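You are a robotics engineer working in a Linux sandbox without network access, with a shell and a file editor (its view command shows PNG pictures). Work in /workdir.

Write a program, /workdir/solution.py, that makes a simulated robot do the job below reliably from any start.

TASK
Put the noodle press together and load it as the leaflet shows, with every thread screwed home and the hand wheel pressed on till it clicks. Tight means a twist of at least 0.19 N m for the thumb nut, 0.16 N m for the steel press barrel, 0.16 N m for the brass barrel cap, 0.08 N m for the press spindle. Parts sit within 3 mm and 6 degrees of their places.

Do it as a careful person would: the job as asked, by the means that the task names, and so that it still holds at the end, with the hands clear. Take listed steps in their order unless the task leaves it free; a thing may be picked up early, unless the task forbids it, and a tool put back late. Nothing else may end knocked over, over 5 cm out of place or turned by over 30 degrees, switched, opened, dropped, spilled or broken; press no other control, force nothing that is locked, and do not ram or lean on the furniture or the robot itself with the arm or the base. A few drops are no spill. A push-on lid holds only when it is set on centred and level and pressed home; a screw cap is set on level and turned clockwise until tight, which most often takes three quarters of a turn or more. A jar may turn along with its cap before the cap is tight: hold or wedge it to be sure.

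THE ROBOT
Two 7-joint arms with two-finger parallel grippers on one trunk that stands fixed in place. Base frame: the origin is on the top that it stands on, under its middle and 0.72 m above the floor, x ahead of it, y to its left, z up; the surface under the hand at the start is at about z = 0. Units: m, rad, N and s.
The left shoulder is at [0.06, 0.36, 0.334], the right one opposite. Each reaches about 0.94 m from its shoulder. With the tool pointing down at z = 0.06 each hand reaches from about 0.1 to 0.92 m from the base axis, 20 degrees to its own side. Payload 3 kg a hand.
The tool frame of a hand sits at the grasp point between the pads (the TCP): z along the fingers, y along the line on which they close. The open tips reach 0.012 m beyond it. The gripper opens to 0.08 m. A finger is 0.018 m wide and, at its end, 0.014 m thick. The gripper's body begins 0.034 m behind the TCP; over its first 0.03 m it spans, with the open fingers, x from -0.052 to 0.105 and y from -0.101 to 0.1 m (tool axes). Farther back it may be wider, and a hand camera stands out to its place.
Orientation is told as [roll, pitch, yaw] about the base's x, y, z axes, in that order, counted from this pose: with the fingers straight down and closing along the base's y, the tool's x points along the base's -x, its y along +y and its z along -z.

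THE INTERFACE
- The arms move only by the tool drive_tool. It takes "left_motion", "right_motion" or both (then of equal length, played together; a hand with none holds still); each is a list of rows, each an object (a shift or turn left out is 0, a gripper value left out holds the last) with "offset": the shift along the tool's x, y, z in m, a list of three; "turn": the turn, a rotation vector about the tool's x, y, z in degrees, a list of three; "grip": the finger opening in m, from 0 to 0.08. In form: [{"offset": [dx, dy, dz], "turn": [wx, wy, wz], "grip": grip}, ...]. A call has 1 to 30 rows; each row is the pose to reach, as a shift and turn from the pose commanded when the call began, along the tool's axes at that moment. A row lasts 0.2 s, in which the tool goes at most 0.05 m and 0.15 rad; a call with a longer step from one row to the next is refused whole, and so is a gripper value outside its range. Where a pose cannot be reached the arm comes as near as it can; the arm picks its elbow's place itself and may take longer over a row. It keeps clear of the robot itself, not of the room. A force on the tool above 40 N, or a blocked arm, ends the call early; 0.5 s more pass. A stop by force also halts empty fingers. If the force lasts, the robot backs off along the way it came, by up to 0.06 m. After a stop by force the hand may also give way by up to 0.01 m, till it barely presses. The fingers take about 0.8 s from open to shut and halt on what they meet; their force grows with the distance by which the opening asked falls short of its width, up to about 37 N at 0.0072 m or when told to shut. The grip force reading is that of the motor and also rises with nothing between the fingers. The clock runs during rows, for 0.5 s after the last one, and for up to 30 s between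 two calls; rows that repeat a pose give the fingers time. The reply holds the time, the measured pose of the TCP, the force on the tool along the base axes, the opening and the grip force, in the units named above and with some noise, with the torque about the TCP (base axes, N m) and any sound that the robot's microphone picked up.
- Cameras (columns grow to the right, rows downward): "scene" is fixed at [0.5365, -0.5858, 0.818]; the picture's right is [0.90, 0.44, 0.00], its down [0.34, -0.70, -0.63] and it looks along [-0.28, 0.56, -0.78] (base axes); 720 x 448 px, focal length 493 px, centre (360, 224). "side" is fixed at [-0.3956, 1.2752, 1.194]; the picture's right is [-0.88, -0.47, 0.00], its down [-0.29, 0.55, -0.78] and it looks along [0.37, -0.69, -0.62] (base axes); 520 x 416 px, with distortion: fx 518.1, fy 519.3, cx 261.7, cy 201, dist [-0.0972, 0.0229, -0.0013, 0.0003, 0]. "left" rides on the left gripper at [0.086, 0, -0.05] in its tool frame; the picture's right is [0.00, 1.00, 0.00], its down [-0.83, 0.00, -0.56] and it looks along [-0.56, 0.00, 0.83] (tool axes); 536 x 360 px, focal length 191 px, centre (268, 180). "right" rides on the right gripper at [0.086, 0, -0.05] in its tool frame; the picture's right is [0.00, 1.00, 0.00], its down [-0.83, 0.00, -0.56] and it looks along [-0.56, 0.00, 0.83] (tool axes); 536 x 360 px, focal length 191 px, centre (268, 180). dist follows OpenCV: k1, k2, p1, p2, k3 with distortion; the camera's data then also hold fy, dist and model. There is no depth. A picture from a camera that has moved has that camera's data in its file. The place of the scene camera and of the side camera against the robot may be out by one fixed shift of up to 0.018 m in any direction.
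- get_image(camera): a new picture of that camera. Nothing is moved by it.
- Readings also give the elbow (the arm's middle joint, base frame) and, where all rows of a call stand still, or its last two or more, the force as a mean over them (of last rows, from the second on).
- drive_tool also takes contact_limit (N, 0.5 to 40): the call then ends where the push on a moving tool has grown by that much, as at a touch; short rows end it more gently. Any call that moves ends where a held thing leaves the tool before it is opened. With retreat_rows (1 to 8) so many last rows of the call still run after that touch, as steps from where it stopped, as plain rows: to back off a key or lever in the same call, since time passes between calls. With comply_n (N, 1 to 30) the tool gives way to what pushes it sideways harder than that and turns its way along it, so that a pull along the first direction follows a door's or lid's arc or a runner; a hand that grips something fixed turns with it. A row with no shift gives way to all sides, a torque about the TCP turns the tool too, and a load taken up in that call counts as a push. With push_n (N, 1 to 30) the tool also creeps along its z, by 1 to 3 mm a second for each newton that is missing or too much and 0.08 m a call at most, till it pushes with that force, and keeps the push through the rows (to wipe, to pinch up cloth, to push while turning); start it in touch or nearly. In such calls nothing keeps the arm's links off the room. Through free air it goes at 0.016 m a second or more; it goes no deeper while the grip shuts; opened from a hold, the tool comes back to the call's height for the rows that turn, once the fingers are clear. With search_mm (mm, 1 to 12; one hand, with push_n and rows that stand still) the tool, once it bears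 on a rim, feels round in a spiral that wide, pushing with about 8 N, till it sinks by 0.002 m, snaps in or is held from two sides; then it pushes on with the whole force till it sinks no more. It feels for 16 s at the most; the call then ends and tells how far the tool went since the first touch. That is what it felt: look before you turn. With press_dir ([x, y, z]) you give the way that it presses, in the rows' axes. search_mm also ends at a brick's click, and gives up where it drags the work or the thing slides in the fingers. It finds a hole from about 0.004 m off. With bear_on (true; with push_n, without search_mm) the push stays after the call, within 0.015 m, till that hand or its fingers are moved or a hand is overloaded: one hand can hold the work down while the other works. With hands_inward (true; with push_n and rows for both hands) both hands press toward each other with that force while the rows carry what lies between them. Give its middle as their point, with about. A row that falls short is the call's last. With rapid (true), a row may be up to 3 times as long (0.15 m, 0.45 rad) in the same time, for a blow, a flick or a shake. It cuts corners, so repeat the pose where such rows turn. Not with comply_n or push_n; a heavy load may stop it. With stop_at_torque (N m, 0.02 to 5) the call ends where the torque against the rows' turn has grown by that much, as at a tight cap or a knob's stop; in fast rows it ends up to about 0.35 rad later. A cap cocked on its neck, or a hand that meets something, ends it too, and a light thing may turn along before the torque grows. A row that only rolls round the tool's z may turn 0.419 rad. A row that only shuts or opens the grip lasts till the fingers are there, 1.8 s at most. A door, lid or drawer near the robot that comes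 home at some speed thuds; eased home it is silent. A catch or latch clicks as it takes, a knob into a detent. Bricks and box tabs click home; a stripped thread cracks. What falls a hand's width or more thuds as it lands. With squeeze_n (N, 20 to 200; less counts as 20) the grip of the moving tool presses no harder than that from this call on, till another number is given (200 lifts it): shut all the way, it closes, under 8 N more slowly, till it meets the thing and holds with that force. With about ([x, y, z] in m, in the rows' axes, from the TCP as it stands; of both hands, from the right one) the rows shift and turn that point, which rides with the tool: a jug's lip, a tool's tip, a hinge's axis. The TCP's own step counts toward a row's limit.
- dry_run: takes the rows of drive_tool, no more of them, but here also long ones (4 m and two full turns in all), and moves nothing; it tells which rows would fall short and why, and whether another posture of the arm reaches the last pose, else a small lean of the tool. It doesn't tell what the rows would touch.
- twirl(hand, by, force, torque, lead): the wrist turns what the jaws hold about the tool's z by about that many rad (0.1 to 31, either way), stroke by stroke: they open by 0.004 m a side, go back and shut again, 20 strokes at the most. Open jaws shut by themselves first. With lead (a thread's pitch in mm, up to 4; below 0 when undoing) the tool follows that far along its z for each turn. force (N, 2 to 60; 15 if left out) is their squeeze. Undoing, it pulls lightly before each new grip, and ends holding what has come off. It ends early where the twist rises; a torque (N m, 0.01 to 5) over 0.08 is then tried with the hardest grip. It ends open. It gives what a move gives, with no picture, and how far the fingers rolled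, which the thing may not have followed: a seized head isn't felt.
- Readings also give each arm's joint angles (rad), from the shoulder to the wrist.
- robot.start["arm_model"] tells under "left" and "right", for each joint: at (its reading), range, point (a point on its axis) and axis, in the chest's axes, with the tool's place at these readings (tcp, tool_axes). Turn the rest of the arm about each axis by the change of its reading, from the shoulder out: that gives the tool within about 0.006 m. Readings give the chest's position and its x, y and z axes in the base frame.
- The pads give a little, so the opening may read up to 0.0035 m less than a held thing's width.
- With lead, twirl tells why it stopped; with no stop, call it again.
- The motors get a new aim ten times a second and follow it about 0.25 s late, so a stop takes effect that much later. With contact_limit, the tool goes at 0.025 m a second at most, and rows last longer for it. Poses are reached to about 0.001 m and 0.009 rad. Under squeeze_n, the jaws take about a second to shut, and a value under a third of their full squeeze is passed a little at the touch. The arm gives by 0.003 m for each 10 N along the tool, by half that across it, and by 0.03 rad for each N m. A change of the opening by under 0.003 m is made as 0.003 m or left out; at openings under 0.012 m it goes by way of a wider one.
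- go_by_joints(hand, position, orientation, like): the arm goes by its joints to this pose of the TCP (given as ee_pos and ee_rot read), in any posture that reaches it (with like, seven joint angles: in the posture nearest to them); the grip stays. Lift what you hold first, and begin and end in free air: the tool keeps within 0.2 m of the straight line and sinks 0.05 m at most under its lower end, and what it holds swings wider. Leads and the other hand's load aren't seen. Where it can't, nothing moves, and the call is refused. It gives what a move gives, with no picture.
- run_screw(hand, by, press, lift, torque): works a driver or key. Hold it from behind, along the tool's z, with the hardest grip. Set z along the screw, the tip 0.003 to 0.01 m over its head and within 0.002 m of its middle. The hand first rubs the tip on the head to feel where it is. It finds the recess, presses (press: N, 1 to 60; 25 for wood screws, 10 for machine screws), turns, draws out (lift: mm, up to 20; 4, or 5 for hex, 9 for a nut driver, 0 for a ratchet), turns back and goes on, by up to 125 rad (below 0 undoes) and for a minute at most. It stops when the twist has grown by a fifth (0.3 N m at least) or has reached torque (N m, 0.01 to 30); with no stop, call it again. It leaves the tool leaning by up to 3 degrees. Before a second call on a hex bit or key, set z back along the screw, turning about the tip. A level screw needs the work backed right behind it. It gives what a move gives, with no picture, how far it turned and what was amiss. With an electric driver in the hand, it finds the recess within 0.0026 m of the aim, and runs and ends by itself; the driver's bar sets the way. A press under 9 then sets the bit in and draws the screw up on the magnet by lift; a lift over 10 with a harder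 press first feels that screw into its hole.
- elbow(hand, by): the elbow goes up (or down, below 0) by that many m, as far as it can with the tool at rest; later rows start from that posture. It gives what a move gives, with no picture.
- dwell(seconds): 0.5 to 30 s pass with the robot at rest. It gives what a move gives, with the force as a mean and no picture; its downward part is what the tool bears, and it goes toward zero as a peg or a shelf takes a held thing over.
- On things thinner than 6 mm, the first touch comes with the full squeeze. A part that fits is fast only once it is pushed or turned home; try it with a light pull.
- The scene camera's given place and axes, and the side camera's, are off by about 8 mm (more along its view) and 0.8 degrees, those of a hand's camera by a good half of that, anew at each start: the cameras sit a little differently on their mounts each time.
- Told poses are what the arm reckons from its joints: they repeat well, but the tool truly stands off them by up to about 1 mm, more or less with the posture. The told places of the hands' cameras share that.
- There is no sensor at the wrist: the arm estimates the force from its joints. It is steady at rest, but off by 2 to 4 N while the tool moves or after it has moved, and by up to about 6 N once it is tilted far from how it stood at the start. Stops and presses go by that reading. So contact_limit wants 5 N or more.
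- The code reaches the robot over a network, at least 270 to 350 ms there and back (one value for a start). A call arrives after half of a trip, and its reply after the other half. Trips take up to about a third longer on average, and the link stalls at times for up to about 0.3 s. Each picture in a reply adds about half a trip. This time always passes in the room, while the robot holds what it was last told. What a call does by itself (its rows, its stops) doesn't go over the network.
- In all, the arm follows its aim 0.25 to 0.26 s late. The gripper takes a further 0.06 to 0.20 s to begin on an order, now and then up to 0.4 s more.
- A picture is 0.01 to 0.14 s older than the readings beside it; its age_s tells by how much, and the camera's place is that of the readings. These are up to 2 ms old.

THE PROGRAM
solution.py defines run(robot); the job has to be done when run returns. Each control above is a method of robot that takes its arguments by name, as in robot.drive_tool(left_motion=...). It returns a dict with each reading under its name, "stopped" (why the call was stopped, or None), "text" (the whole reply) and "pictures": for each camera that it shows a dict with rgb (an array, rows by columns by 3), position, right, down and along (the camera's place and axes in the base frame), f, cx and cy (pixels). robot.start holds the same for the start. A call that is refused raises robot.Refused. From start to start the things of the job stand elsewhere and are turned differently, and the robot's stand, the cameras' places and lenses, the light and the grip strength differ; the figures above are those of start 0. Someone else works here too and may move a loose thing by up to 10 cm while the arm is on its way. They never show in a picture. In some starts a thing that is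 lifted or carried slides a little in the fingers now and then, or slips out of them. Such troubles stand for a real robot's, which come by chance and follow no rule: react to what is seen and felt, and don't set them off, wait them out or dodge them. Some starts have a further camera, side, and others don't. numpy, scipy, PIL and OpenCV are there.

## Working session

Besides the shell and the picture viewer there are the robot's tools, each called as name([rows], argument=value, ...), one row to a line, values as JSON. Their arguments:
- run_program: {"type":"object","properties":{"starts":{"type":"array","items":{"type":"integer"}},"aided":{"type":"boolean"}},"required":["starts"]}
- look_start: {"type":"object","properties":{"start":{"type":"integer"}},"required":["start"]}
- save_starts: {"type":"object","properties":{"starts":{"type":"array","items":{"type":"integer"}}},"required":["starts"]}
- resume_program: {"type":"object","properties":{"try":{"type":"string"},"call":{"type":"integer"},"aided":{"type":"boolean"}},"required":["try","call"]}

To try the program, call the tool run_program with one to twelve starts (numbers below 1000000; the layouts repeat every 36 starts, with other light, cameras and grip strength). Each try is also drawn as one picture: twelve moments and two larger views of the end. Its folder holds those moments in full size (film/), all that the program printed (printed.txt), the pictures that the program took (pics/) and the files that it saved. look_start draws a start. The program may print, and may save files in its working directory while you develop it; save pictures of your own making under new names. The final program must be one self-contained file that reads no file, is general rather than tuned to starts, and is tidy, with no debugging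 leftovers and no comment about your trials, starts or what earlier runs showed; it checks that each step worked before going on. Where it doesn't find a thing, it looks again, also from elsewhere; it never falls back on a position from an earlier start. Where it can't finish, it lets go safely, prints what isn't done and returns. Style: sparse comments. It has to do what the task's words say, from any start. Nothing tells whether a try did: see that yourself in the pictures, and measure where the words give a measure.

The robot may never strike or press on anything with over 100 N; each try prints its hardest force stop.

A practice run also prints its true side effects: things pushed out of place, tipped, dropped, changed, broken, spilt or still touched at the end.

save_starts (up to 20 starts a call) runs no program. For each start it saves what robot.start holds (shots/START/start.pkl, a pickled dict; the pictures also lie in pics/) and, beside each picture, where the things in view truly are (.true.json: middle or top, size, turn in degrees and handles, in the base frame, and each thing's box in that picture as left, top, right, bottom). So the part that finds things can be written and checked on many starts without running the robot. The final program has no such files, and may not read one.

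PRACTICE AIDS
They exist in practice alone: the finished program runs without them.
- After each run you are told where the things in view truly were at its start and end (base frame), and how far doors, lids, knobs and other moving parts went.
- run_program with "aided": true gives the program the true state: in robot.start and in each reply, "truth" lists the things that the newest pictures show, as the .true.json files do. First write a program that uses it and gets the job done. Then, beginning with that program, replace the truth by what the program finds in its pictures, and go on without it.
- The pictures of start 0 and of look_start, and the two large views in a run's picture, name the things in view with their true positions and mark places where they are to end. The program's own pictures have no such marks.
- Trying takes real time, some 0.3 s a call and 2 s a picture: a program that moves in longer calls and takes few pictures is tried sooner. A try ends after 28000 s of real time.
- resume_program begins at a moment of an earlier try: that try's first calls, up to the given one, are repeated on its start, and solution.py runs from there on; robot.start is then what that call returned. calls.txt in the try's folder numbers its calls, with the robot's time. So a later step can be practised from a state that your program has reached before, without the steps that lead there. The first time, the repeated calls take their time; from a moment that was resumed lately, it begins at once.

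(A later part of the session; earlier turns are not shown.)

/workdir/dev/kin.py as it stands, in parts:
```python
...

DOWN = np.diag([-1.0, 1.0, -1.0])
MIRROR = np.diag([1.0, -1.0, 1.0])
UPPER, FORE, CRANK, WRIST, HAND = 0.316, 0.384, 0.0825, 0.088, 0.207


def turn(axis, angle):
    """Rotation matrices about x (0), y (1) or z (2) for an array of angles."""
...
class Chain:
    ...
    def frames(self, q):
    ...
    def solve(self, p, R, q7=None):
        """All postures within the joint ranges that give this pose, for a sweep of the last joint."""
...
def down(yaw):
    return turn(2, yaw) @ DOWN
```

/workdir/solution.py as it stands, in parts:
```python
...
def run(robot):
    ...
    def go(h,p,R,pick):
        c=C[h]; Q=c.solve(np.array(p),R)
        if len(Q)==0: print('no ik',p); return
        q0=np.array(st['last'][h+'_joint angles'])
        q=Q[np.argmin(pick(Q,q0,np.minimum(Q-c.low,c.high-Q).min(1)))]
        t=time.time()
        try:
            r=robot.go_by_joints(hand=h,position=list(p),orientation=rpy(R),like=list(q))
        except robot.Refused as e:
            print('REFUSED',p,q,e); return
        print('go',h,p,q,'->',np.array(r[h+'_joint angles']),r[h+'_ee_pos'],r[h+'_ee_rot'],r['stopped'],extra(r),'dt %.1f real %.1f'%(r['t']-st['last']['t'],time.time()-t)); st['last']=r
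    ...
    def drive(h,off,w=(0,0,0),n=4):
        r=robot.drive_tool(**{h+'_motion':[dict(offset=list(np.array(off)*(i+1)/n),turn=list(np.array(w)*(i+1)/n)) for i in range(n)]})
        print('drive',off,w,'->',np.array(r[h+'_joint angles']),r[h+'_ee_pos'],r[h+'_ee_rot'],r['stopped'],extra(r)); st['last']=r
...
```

View /workdir/tmp/a.png

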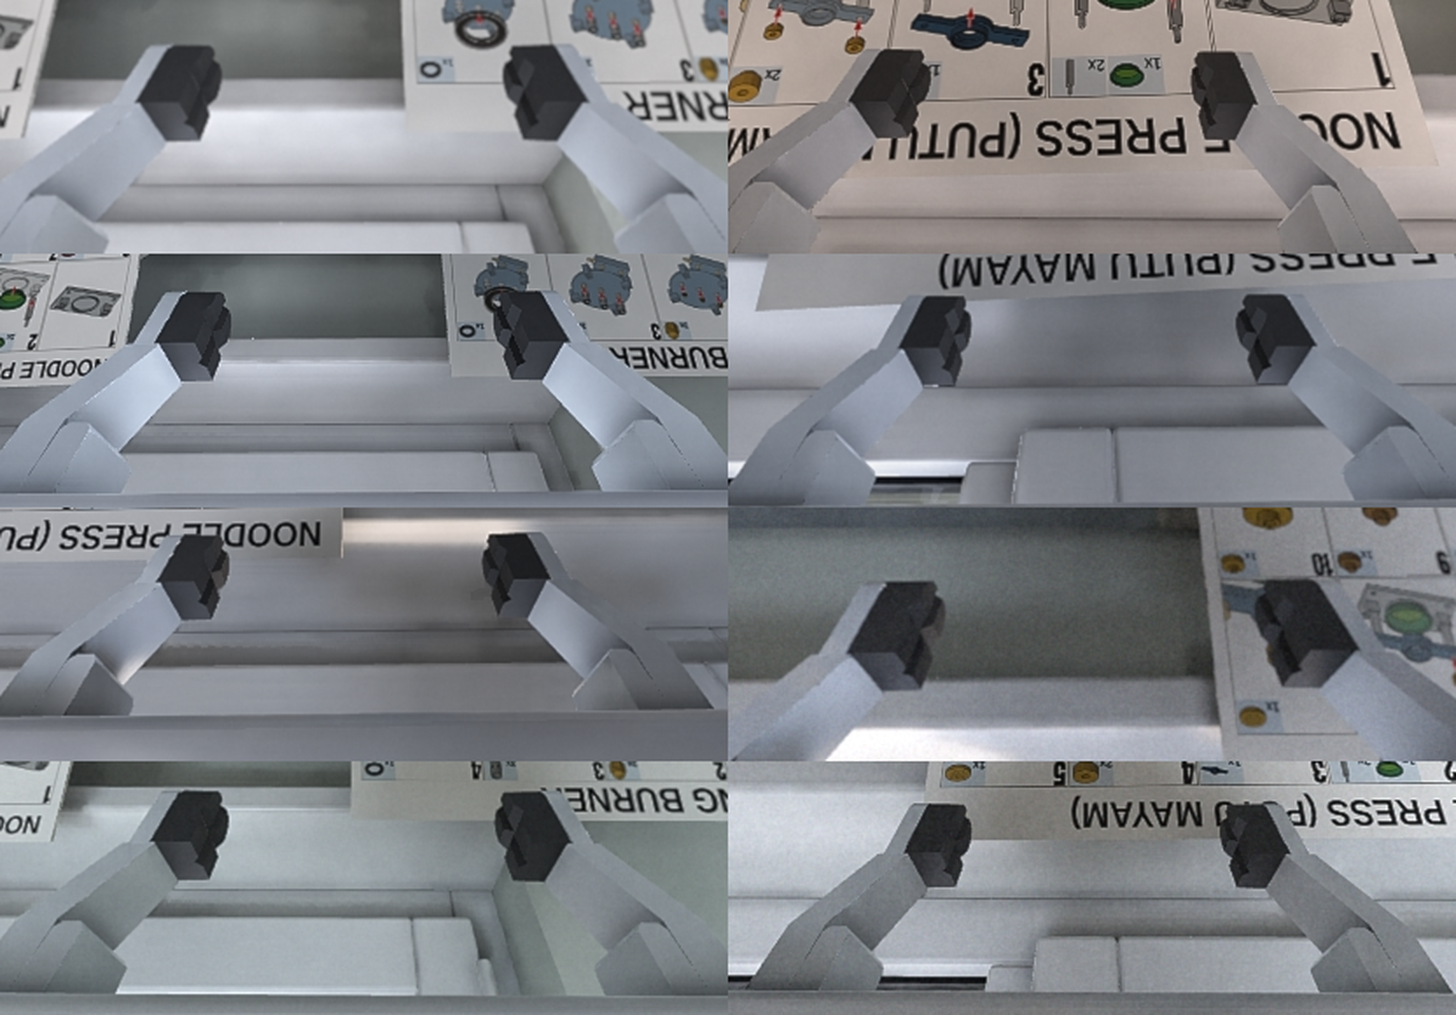

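```bash
cd /workdir; cat > dev/motion.py <<'E'


def unit(v):
    return np.asarray(v, float) / np.linalg.norm(v)


def lean(direction, angle):
    """The rotation that tips the vertical toward a level direction."""
    return Rotation.from_rotvec(angle * unit(np.cross(UP, direction))).as_matrix()


def angle_between(A, B):
    return Rotation.from_matrix(A.T @ B).magnitude()


def prism(centre, half, top, yaw=0.0):
    """An upright block, or with one half width an eight-sided post, as planes (normal, distance)."""
    half = np.atleast_1d(half)
    a = yaw + np.arange(8) * np.pi / 4
    normals = np.stack([np.cos(a), np.sin(a), 0 * a], 1)
    reach = half[0] if len(half) == 1 else abs(np.cos(a - yaw)) * half[0] + abs(np.sin(a - yaw)) * half[1]
    return np.vstack([np.c_[normals, normals[:, :2] @ centre[:2] + reach], [0, 0, 1, top]])


def clearance(blocks, centres, radii):
    """The least gap between convex blocks and each set of balls."""
    gap = np.full(centres.shape[:-2], 1.0)
    for planes in blocks:
        distance = (centres @ planes[:, :3].T - planes[:, 3]).max(-1) - radii
        gap = np.minimum(gap, distance.min(-1))
    return gap


def hand_balls(opening):
    balls = [(x, y, -0.048, 0.014) for x in (-0.008, 0.008) for y in np.linspace(-0.088, 0.088, 11)]
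    balls += [(0, y, -0.072, 0.032) for y in np.linspace(-0.072, 0.072, 7)]
    balls += [(0, y, -0.125, 0.045) for y in (-0.045, 0, 0.045)]
    balls += [(0.088, 0, -0.054, 0.024), (0.06, 0, -0.064, 0.014)]
    for s in (-1, 1):
        balls += [(x, s * (opening / 2 + y), z, r) for x in (-0.004, 0.004)
                  for y, z, r in ((0.007, 0.006, 0.007), (0.008, -0.005, 0.008), (0.014, -0.022, 0.012))]
    return np.array(balls)


def segment_gap(points, a, b):
    ab = (b - a)[:, None]
    t = np.clip(((points - a[:, None]) * ab).sum(-1) / (ab ** 2).sum(-1), 0, 1)
    return np.linalg.norm(points - a[:, None] - t[..., None] * ab, axis=-1)


class Arm(Chain):
    def __init__(self, bot, side):
        super().__init__(side, bot.robot.start)
        self.bot, self.side = bot, side
        self.load = np.zeros((0, 4))
        self.resync()

    def reading(self, name):
        return np.array(self.bot.last[f'{self.side}_{name}'])

    p = property(lambda self: self.reading('ee_pos'))
    R = property(lambda self: Rotation.from_euler('xyz', self.reading('ee_rot')).as_matrix() @ DOWN)
    q = property(lambda self: self.reading('joint angles'))
    force = property(lambda self: self.reading('wrist_force'))
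    opening = property(lambda self: float(self.reading('opening')))

    def resync(self):
        self.aim, self.attitude = self.p, self.R

    def poses(self, Q):
        tool, tcp = self.frames(Q)[6:]
        return tcp @ self.flip + self.shoulder, self.flip @ tool @ self.flip

    def link_balls(self, Q):
        _, elbow, fore, wrist, roll, head, _, _ = self.frames(Q)
        bend = elbow - CRANK * fore[:, :, 0]
        crown = wrist - WRIST * head[:, :, 0]
        centres = [elbow * 0.5, elbow, bend + (wrist - bend) * 0.25, bend + (wrist - bend) * 0.5,
                   bend + (wrist - bend) * 0.75, wrist, wrist + 0.07 * roll[:, :, 1] @ self.flip[1, 1] * np.eye(3)
                   if False else wrist + 0.07 * self.flip[1, 1] * roll[:, :, 1],
                   crown - 0.035 * head[:, :, 2], crown + 0.03 * head[:, :, 2]]
        radii = np.array([0.07, 0.085, 0.065, 0.06, 0.06, 0.06, 0.055, 0.05, 0.05])
        return np.stack(centres, 1) @ self.flip + self.shoulder, radii

    def body_balls(self, Q):
        centres, radii = self.link_balls(Q)
        p, R = self.poses(Q)
        hand = np.array([(0, y, -0.07, 0.036) for y in (-0.07, 0, 0.07)] + [(0.088, 0, -0.054, 0.024), (0, 0, -0.01, 0.03)])
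        return np.concatenate([centres, p[:, None] + hand[:, :3] @ R.swapaxes(1, 2)], 1), np.r_[radii, hand[:, 3]]

    def robot_gap(self, Q, other=True):
        """The least gap between this arm and the robot's own body."""
        Q = np.atleast_2d(Q)
        centres, radii = self.body_balls(Q)
        rows = np.ones((len(Q), 1))
        gap = (segment_gap(centres, rows * POLE[0], rows * POLE[1]) - radii - 0.025).min(1)
        far, far_radii = centres[:, 5:], radii[5:]
        across = turn(2, Q[:, 0])[:, :, 1] @ self.flip * 0.07
        top = rows * self.shoulder
        for a, b, r in ((top * [1, 1, 0], top, 0.06), (top - across, top + across, 0.058), (top, centres[:, 0], 0.058)):
            gap = np.minimum(gap, (segment_gap(far, a, b) - far_radii - r).min(1))
        if other:
            twin = self.bot.twin(self)
            theirs, their_radii = twin.body_balls(twin.q)
            apart = np.linalg.norm(centres[:, :, None] - theirs[0], axis=-1) - radii[:, None] - their_radii
            gap = np.minimum(gap, apart.min((1, 2)) - 0.01)
        return gap

    def hand_gap(self, p, R, blocks, opening, load=None):
        balls = hand_balls(opening) if load is None else np.vstack([hand_balls(opening), load])
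        return clearance(blocks, p[..., None, :] + balls[:, :3] @ R.swapaxes(-1, -2), balls[:, 3])

    def strain(self, Q, blocks, other=False):
        """A cost for each posture: low in the middle of the joints' ranges and away from everything."""
        margin = np.minimum(Q - self.low, self.high - Q)
        own, room = self.robot_gap(Q, other), clearance(blocks, *self.link_balls(Q))
        cost = (np.clip(1 - margin / [0.3, 0.3, 0.3, 0.2, 0.3, 0.3, 0.5], 0, 1) ** 2).sum(1) * 2
        cost += 0.4 * abs(Q[:, 2]) + 0.4 * abs(Q[:, 4]) + 0.3 * np.clip(abs(Q[:, 0]) - 1.8, 0, 9)
        cost += 4 * np.clip(1 - own / 0.05, 0, 9) ** 2 + 4 * np.clip(1 - room / 0.04, 0, 9) ** 2
        return np.where((own > 0.005) & (room > 0.005) & (margin.min(1) > 0.02), cost, np.inf)

    def postures(self, poses, blocks):
        """Postures for the first pose from which the following ones are reached smoothly, best first."""
        later, later_cost = None, None
        for p, R in reversed(poses):
            Q = self.solve(p, R)
            cost = self.strain(Q, blocks) if len(Q) else np.zeros(0)
            Q, cost = Q[cost < np.inf], cost[cost < np.inf]
            if later is not None and len(Q):
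                step = np.linalg.norm(Q[:, None, :6] - later[:, :6], axis=-1)
                step += 9 * (abs(Q[:, None, 6] - later[:, 6]) > 2)
                cost = (np.maximum(cost[:, None], later_cost) + 0.5 * step + np.where(step > 1.0, np.inf, 0)).min(1)
                Q, cost = Q[cost < np.inf], cost[cost < np.inf]
            if not len(Q):
                return Q, cost
            later, later_cost = Q, cost
        order = np.argsort(cost)
        return Q[order], cost[order]

    def rows(self, p, R, speed, spin=0.65):
        shift = self.attitude.T @ (p - self.aim)
        twist = Rotation.from_matrix(self.attitude.T @ R).as_rotvec()
        count = int(max(np.linalg.norm(shift) / speed, np.linalg.norm(twist) / spin) / 0.2) + 1
        return shift, twist, count

    def line(self, p=None, R=None, speed=0.2, grip=None, rest=0, **options):
        """Goes straight to a pose; tells whether it got there."""
        p = self.aim if p is None else np.array(p, float)
        R = self.attitude if R is None else R
        while True:
            shift, twist, count = self.rows(p, R, speed)
            parts = np.arange(1, min(count, 30 - rest) + 1) / count
            rows = [{'offset': list(shift * f), 'turn': list(np.degrees(twist) * f)} for f in parts]
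            rows += rows[-1:] * rest
            if grip is not None:
                rows = [dict(row, grip=float(grip)) for row in rows]
            reply = self.bot.call('drive_tool', **{self.side + '_motion': rows}, **options)
            self.aim = self.aim + self.attitude @ shift * parts[-1]
            self.attitude = self.attitude @ Rotation.from_rotvec(twist * parts[-1]).as_matrix()
            if reply['stopped'] or np.linalg.norm(self.p - self.aim) > 0.008 or angle_between(self.R, self.attitude) > 0.06:
                self.resync()
                return False
            if parts[-1] == 1:
                return True

    def grip(self, opening, **options):
        self.bot.call('drive_tool', **{self.side + '_motion': [{'grip': float(opening)}]}, **options)

    def jump(self, q):
        p, R = (x[0] for x in self.poses(q))
        try:
            self.bot.call('go_by_joints', hand=self.side, position=list(p), like=list(q),
                          orientation=list(Rotation.from_matrix(R @ DOWN).as_euler('xyz')))
        except self.bot.robot.Refused:
            return False
        self.aim, self.attitude = p, R
        if np.linalg.norm(self.p - p) > 0.006:
            self.resync()
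            return False
        return True

    def sweep_gap(self, q0, q1, blocks):
        """The least gap to the room and to the robot while the joints go evenly from q0 to q1."""
        Q = np.linspace(q0, q1, int(abs(q1 - q0).max() / 0.05) + 4)
        hand = self.hand_gap(*self.poses(Q), blocks, self.opening, self.load)
        return min(hand.min(), clearance(blocks, *self.link_balls(Q)).min(), self.robot_gap(Q).min() + 0.012)

    def lifted(self, q, heights):
        """The postures that follow from q as the tool rises; None where it cannot."""
        p, R = (x[0] for x in self.poses(q))
        out = []
        for height in heights:
            if height > 0 and q is not None:
                Q = self.solve(p + height * UP, R)
                cost = np.linalg.norm(Q - q, axis=1) + 0.1 * self.strain(Q, []) if len(Q) else np.array([np.inf])
                q = Q[cost.argmin()] if cost.min() < np.inf and abs(Q[cost.argmin()] - q).max() < 0.8 else None
            out.append(q)
        return out

    def routes(self, goal, blocks):
        """Ways to a posture: rise, swing by the joints (by way of a rest posture if need be), sink."""
        heights = (0, 0.03, 0.06, 0.1, 0.14, 0.19, 0.25)
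        starts, ends = self.lifted(self.q, heights), self.lifted(goal, heights)
        pairs = sorted((h0 + h1 + 0.5 * max(h0, h1), i, j) for i, h0 in enumerate(heights) for j, h1 in enumerate(heights)
                       if starts[i] is not None and ends[j] is not None)
        for _, i, j in pairs:
            if self.sweep_gap(starts[i], ends[j], blocks) > 0.018:
                yield heights[i], [ends[j]], heights[j]
                break
        for pitch in (REST, REST_HIGH):
            for swing in ((starts[0][0] + goal[0]) / 2, 0.0, 0.6, -0.6):
                via = np.r_[swing, pitch, (starts[0][6] + goal[6]) / 2]
                up = next((i for i, q in enumerate(starts) if q is not None and self.sweep_gap(q, via, blocks) > 0.018), None)
                end = next((j for j, q in enumerate(ends) if q is not None and self.sweep_gap(via, q, blocks) > 0.018), None)
                if up is not None and end is not None:
                    yield heights[up], [via, ends[end]], heights[end]
                    break

    def travel(self, goal, blocks):
        p, R = (x[0] for x in self.poses(goal))
        for _ in range(2):
            for rise, stops, sink in self.routes(goal, blocks):
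                if rise and not self.line(self.aim + rise * UP):
                    break
                if all(self.jump(q) for q in stops):
                    return not sink or self.line(p, R)
                if rise or len(stops) > 1:
                    break
        return False
E
python3 - <<'E'
import re
s=open('/workdir/dev/motion.py').read()
s=s.replace("""wrist, wrist + 0.07 * roll[:, :, 1] @ self.flip[1, 1] * np.eye(3)
                   if False else wrist + 0.07 * self.flip[1, 1] * roll[:, :, 1],""","""wrist, wrist + 0.07 * self.flip[1, 1] * roll[:, :, 1],""")
open('/workdir/dev/motion.py','w').write(s)
s=open('/workdir/dev/kin.py').read()
s=s.replace("DOWN = np.diag","UP = np.array([0.0, 0.0, 1.0])\nDOWN = np.diag",1).replace("0.088, 0.207\n","0.088, 0.207\nPOLE = np.array([[0.0, 0.0, 0.05], [-0.12, 0.0, 0.86]])\nREST, REST_HIGH = np.array([-0.25, 0, 2.36, 0, 1.03]), np.array([-0.25, 0, 2.0, 0, 1.39])\n",1)
open('/workdir/dev/kin.py','w').write(s)
E
cat > dev/x2.py <<'E'

import pickle, time
np.set_printoptions(precision=3,suppress=True,linewidth=170)
class Bot:
    def __init__(s,robot):
        s.robot=robot; s.last=robot.start; s.arms={h:Arm(s,h) for h in('left','right')}; s.shots=[]
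    def twin(s,a): return s.arms['left' if a.side=='right' else 'right']
    def call(s,name,**k):
        s.last=getattr(s.robot,name)(**k); return s.last
    def shot(s,h,tag):
        r=s.robot.get_image(camera=h)
        s.shots.append(dict(tag=tag,cam=h,pic=r['pictures'][h],last={k:v for k,v in s.last.items() if k!='pictures'}))
def run(robot):
    b=Bot(robot); L,Rr=b.arms['left'],b.arms['right']
    blocks=[prism(np.array([0.63,0.027]),(0.13,0.22),0.245),prism(np.array([0.63,0.75]),(0.14,0.3),0.245),prism(np.array([0.415,0.21]),(0.012,0.04),0.092),prism(np.array([0.35,-0.34]),0.03,0.065),prism(np.array([0.357,0.5]),(0.03,0.1),0.09),prism(np.zeros(2),(0.09,0.045),0.1),np.array([[0,0,1,0.025]])]
    blocks[0][-1]=[-0.74,0,0.67,-0.74*0.495]; blocks[0]=np.vstack([blocks[0],[0,0,1,0.245]])
    def go(a,p,R,tag=None):
        t=time.process_time()
        Q,c=a.postures([(np.array(p),R)],blocks)
        if not len(Q) or a.hand_gap(np.array(p),R,blocks,0.08)<0.005: print('no',tag,p); return
        c=c+0.3*np.abs(Q-a.q).max(1)
        ok=a.travel(Q[c.argmin()],blocks)
        if ok: a.line(rest=1)
        print(tag,ok,'err',1000*(a.p-p),'%.4f'%angle_between(a.R,R),b.last['t'],'cpu %.2f'%(time.process_time()-t))
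        if ok and tag: b.shot(a.side,tag)
    def view(a,target,dist,yaw,tilt,tag):
        # camera looks at target, tilt from vertical
        R=down(yaw)@turn(1,-(np.radians(tilt)-0.598)*1.0)
        ax=R@np.array([-0.563,0,0.8265]); cam=np.array(target)-ax*dist
        go(a,cam-R@np.array([0.086,0,-0.05]),R,tag)
    go(L,[0.25,0.68,0.35],down(0.6))
    for yaw,tilt,d in((0,34,0.14),(1.5,34,0.14),(-1.4,34,0.15),(0,5,0.16),(0.7,10,0.25)): view(Rr,[0.32,0.04,0],d,yaw,tilt,'base')
    view(Rr,[0.25,0,0],0.42,0,0,'survey')
    for yaw,tilt in((0.8,34),(2.2,20)): view(Rr,[0.285,-0.158,0.02],0.125,yaw,tilt,'cap')
    for yaw,tilt in((0.0,34),(-0.6,45)): view(Rr,[0.411,-0.071,0.02],0.125,yaw,tilt,'piston')
    for yaw,tilt in((0.0,34),(-0.9,20)): view(Rr,[0.41,-0.235,0.02],0.135,yaw,tilt,'wheel')
    for yaw,tilt in((-1.2,34),(-2.2,45)): view(Rr,[0.35,-0.34,0.05],0.14,yaw,tilt,'barrel')
    for yaw,tilt in((1.5,34),(2.6,34)): view(Rr,[0.131,0.044,0.01],0.13,yaw,tilt,'bridge')
    go(Rr,[0.25,-0.68,0.35],down(-0.6))
    for yaw,tilt,d in((0,34,0.14),(1.5,34,0.14),(-1.4,34,0.15)): view(L,[0.32,0.04,0],d,yaw,tilt,'base')
    for yaw,tilt in((-1.5,34),(-2.6,34)): view(L,[0.177,-0.137,0.01],0.12,yaw,tilt,'ring')
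    for yaw,tilt in((-1.5,34),(-2.3,34)): view(L,[0.09,-0.2,0.02],0.135,yaw,tilt,'dough')
    for yaw,tilt in((0,34),(-1.3,45),(0.6,50)): view(L,[0.415,0.21,0.06],0.16,yaw,tilt,'legs')
    for yaw,tilt in((0,34),(1.0,34)): view(L,[0.36,0.29,0.01],0.13,yaw,tilt,'nuts')
    for yaw,tilt in((-1.5,34),(2.9,34),(1.8,34)): view(L,[0.257,0.2,0.02],0.13,yaw,tilt,'dish')
    for yaw,tilt in((2.9,34),(2.4,20)): view(L,[0.221,0.336,0.01],0.13,yaw,tilt,'spindle')
    view(L,[0.132,0.18,0.01],0.13,2.9,34,'die')
    view(L,[0.3,0.2,0],0.42,0,0,'survey')
    b.shot('scene','scene')
    pickle.dump(b.shots,open('shots.pkl','wb'))
E
cat dev/kin.py dev/motion.py dev/x2.py > solution.py
python3 -c "
import sys; sys.path.insert(0,'.')
from solution import *
R=down(0)@turn(1,-(np.radians(0)-0.598)); print(R@np.array([-0.563,0,0.8265]))"
```

```text
[-0.  0. -1.]
```

run_program(starts=[0])

```text
start 0: the program ran to its end; ended at 177 s after 124 calls; force stops 0; side effects: none; picture: runs/006_start0/film.png
truly, at the start (base frame, m): press leg middle [0.416, 0.234, 0.048], turned -91.0 degrees; press leg middle [0.415, 0.184, 0.048], turned -91.0 degrees; green catch dish middle [0.257, 0.207, 0.011], turned 97.0 degrees; blue press bridge middle [0.131, 0.044, 0.01], turned 65.0 degrees; pierced brass die middle [0.132, 0.192, 0.004], turned -177.0 degrees; red seal ring middle [0.177, -0.137, 0.004], turned 112.0 degrees; rice dough plug middle [0.09, -0.206, 0.017], turned -176.0 degrees; wooden piston middle [0.411, -0.071, 0.011], turned 120.0 degrees; thumb nut middle [0.377, 0.338, 0.008], turned -34.0 degrees; thumb nut middle [0.353, 0.281, 0.008], turned -72.0 degrees; steel press barrel middle [0.35, -0.34, 0.032], turned -34.0 degrees; brass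 barrel cap middle [0.285, -0.158, 0.013], turned 107.0 degrees; press spindle middle [0.221, 0.336, 0.011], turned -13.0 degrees; black hand wheel middle [0.41, -0.235, 0.009], turned -149.0 degrees; leaflet middle [0.61, 0.027, 0.121], turned -87.0 degrees; pan support middle [0.357, 0.463, 0.048], turned 0.0 degrees
truly, at the end (base frame, m): press leg middle [0.416, 0.234, 0.048], turned -91.0 degrees; press leg middle [0.415, 0.184, 0.048], turned -91.0 degrees; green catch dish middle [0.257, 0.207, 0.011], turned 97.0 degrees; blue press bridge middle [0.131, 0.044, 0.01], turned 65.0 degrees; pierced brass die middle [0.132, 0.192, 0.004], turned -177.0 degrees; red seal ring middle [0.177, -0.137, 0.004], turned 112.0 degrees; rice dough plug middle [0.09, -0.206, 0.017], turned -176.0 degrees; wooden piston middle [0.411, -0.071, 0.011], turned 120.0 degrees; thumb nut middle [0.377, 0.338, 0.008], turned -34.0 degrees; thumb nut middle [0.353, 0.281, 0.008], turned -72.0 degrees; steel press barrel middle [0.35, -0.34, 0.032], turned -34.0 degrees; brass barrel cap middle [0.285, -0.158, 0.013], turned 107.0 degrees; press spindle middle [0.221, 0.336, 0.011], turned -13.0 degrees; black hand wheel middle [0.41, -0.235, 0.009], turned -149.0 degrees; leg rack middle [0.415, 0.184, 0.011], turned -91.0 degrees; small dough ball middle [0.22, -0.675, 0.021], turned -20.0 degrees
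None True err [-0.2 -0.2 -0.1] 0.0000 3.3 cpu 0.02
base True err [0.219 0.4   0.224] 0.0056 7.0 cpu 0.02
base True err [ 0.271  0.037 -0.276] 0.0032 11.7 cpu 0.02
base True err [-0.321  0.162 -0.367] 0.0036 20.4 cpu 0.04
base True err [0.059 0.1   0.361] 0.0012 30.8 cpu 0.04
base True err [-0.35  -0.007 -0.288] 0.0058 33.9 cpu 0.02
survey True err [-0.232  0.2    0.025] 0.0043 37.2 cpu 0.02
cap True err [ 0.144 -0.284  0.06 ] 0.0045 41.8 cpu 0.02
cap True err [-0.158  0.037  0.28 ] 0.0052 45.5 cpu 0.02
piston True err [-0.169 -0.3   -0.54 ] 0.0020 49.9 cpu 0.02
piston True err [-0.073 -0.44   0.01 ] 0.0042 53.7 cpu 0.02
wheel True err [0.223 0.1   0.269] 0.0029 58.1 cpu 0.01
wheel True err [-0.352  0.272 -0.017] 0.0014 61.5 cpu 0.02
barrel True err [-0.111  0.273  0.124] 0.0055 66.5 cpu 0.02
barrel True err [ 0.247 -0.094  0.103] 0.0040 70.8 cpu 0.02
no bridge [0.132 0.057 0.067]
no bridge [0.12  0.051 0.067]
None True err [ 0.1 -0.1  0.3] 0.0049 76.3 cpu 0.02
base True err [ 0.119 -0.2    0.224] 0.0044 82.8 cpu 0.04
base True err [ 0.171 -0.363  0.124] 0.0030 90.3 cpu 0.04
base True err [-0.221  0.062  0.033] 0.0029 99.0 cpu 0.07
ring True err [-0.02   0.319  0.205] 0.0023 103.5 cpu 0.02
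ring True err [-0.206 -0.178  0.205] 0.0023 107.7 cpu 0.02
dough False err [ 31.273 112.652 245.969] 0.2302 112.6 cpu 0.05
dough False err [  6.148 106.864 245.369] 0.1412 116.3 cpu 0.05
legs True err [-0.297  0.    -0.058] 0.0020 120.7 cpu 0.03
legs True err [ 0.571 -0.026 -0.14 ] 0.0016 125.8 cpu 0.02
legs True err [0.351 0.012 0.049] 0.0042 132.5 cpu 0.03
nuts True err [-0.573  0.4   -0.086] 0.0043 138.4 cpu 0.04
nuts True err [-0.564 -0.301 -0.086] 0.0031 145.0 cpu 0.04
dish True err [-0.425  0.041  0.414] 0.0036 153.7 cpu 0.04
dish True err [-0.106 -0.128 -0.086] 0.0011 158.5 cpu 0.02
dish True err [ 0.27   0.168 -0.186] 0.0027 162.9 cpu 0.02
spindle False err [  45.994 -126.228    9.814] 1.0990 162.9 cpu 0.13
no spindle [0.201 0.354 0.063]
die False err [402.394 177.272 259.814] 3.0430 172.4 cpu 0.06
survey True err [0.168 0.1   0.225] 0.0043 175.7 cpu 0.03
```

```bash
cd /workdir; d=$(ls -d runs/* | tail -1); echo $d; head -24 $d/printed.txt | cut -c1-200
```

```text
runs/006_start0
None True err [-0.2 -0.2 -0.1] 0.0000 3.3 cpu 0.02
base True err [0.219 0.4   0.224] 0.0056 7.0 cpu 0.02
base True err [ 0.271  0.037 -0.276] 0.0032 11.7 cpu 0.02
base True err [-0.321  0.162 -0.367] 0.0036 20.4 cpu 0.04
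base True err [0.059 0.1   0.361] 0.0012 30.8 cpu 0.04
base True err [-0.35  -0.007 -0.288] 0.0058 33.9 cpu 0.02
survey True err [-0.232  0.2    0.025] 0.0043 37.2 cpu 0.02
cap True err [ 0.144 -0.284  0.06 ] 0.0045 41.8 cpu 0.02
cap True err [-0.158  0.037  0.28 ] 0.0052 45.5 cpu 0.02
piston True err [-0.169 -0.3   -0.54 ] 0.0020 49.9 cpu 0.02
piston True err [-0.073 -0.44   0.01 ] 0.0042 53.7 cpu 0.02
wheel True err [0.223 0.1   0.269] 0.0029 58.1 cpu 0.01
wheel True err [-0.352  0.272 -0.017] 0.0014 61.5 cpu 0.02
barrel True err [-0.111  0.273  0.124] 0.0055 66.5 cpu 0.02
barrel True err [ 0.247 -0.094  0.103] 0.0040 70.8 cpu 0.02
no bridge [0.132 0.057 0.067]
no bridge [0.12  0.051 0.067]
None True err [ 0.1 -0.1  0.3] 0.0049 76.3 cpu 0.02
base True err [ 0.119 -0.2    0.224] 0.0044 82.8 cpu 0.04
base True err [ 0.171 -0.363  0.124] 0.0030 90.3 cpu 0.04
base True err [-0.221  0.062  0.033] 0.0029 99.0 cpu 0.07
ring True err [-0.02   0.319  0.205] 0.0023 103.5 cpu 0.02
ring True err [-0.206 -0.178  0.205] 0.0023 107.7 cpu 0.02
dough False err [ 31.273 112.652 245.969] 0.2302 112.6 cpu 0.05
```

```bash
cd /workdir; cat > tmp/v.py <<'E'
import pickle,sys,numpy as np,cv2
from PIL import Image
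S=pickle.load(open(sys.argv[1],'rb'))
out=[]
for i in map(int,sys.argv[2].split(',')):
    im=cv2.resize(S[i]['pic']['rgb'][110:250,188:348],None,fx=3,fy=3,interpolation=cv2.INTER_CUBIC); cv2.putText(im,f"{i} {S[i]['tag']}",(3,15),0,0.6,(255,255,0)); out.append(im)
while len(out)%3: out.append(out[0]*0)
Image.fromarray(np.vstack([np.hstack(out[i:i+3]) for i in range(0,len(out),3)])).save('tmp/a.png')
print([(i,s['tag']) for i,s in enumerate(S)])
E
python3 tmp/v.py runs/006_start0/shots.pkl 6,9,10,13,17,19,20,21,23,24,25,26
```

```text
[(0, 'base'), (1, 'base'), (2, 'base'), (3, 'base'), (4, 'base'), (5, 'survey'), (6, 'cap'), (7, 'cap'), (8, 'piston'), (9, 'piston'), (10, 'wheel'), (11, 'wheel'), (12, 'barrel'), (13, 'barrel'), (14, 'base'), (15, 'base'), (16, 'base'), (17, 'ring'), (18, 'ring'), (19, 'legs'), (20, 'legs'), (21, 'legs'), (22, 'nuts'), (23, 'nuts'), (24, 'dish'), (25, 'dish'), (26, 'dish'), (27, 'survey'), (28, 'scene')]
```

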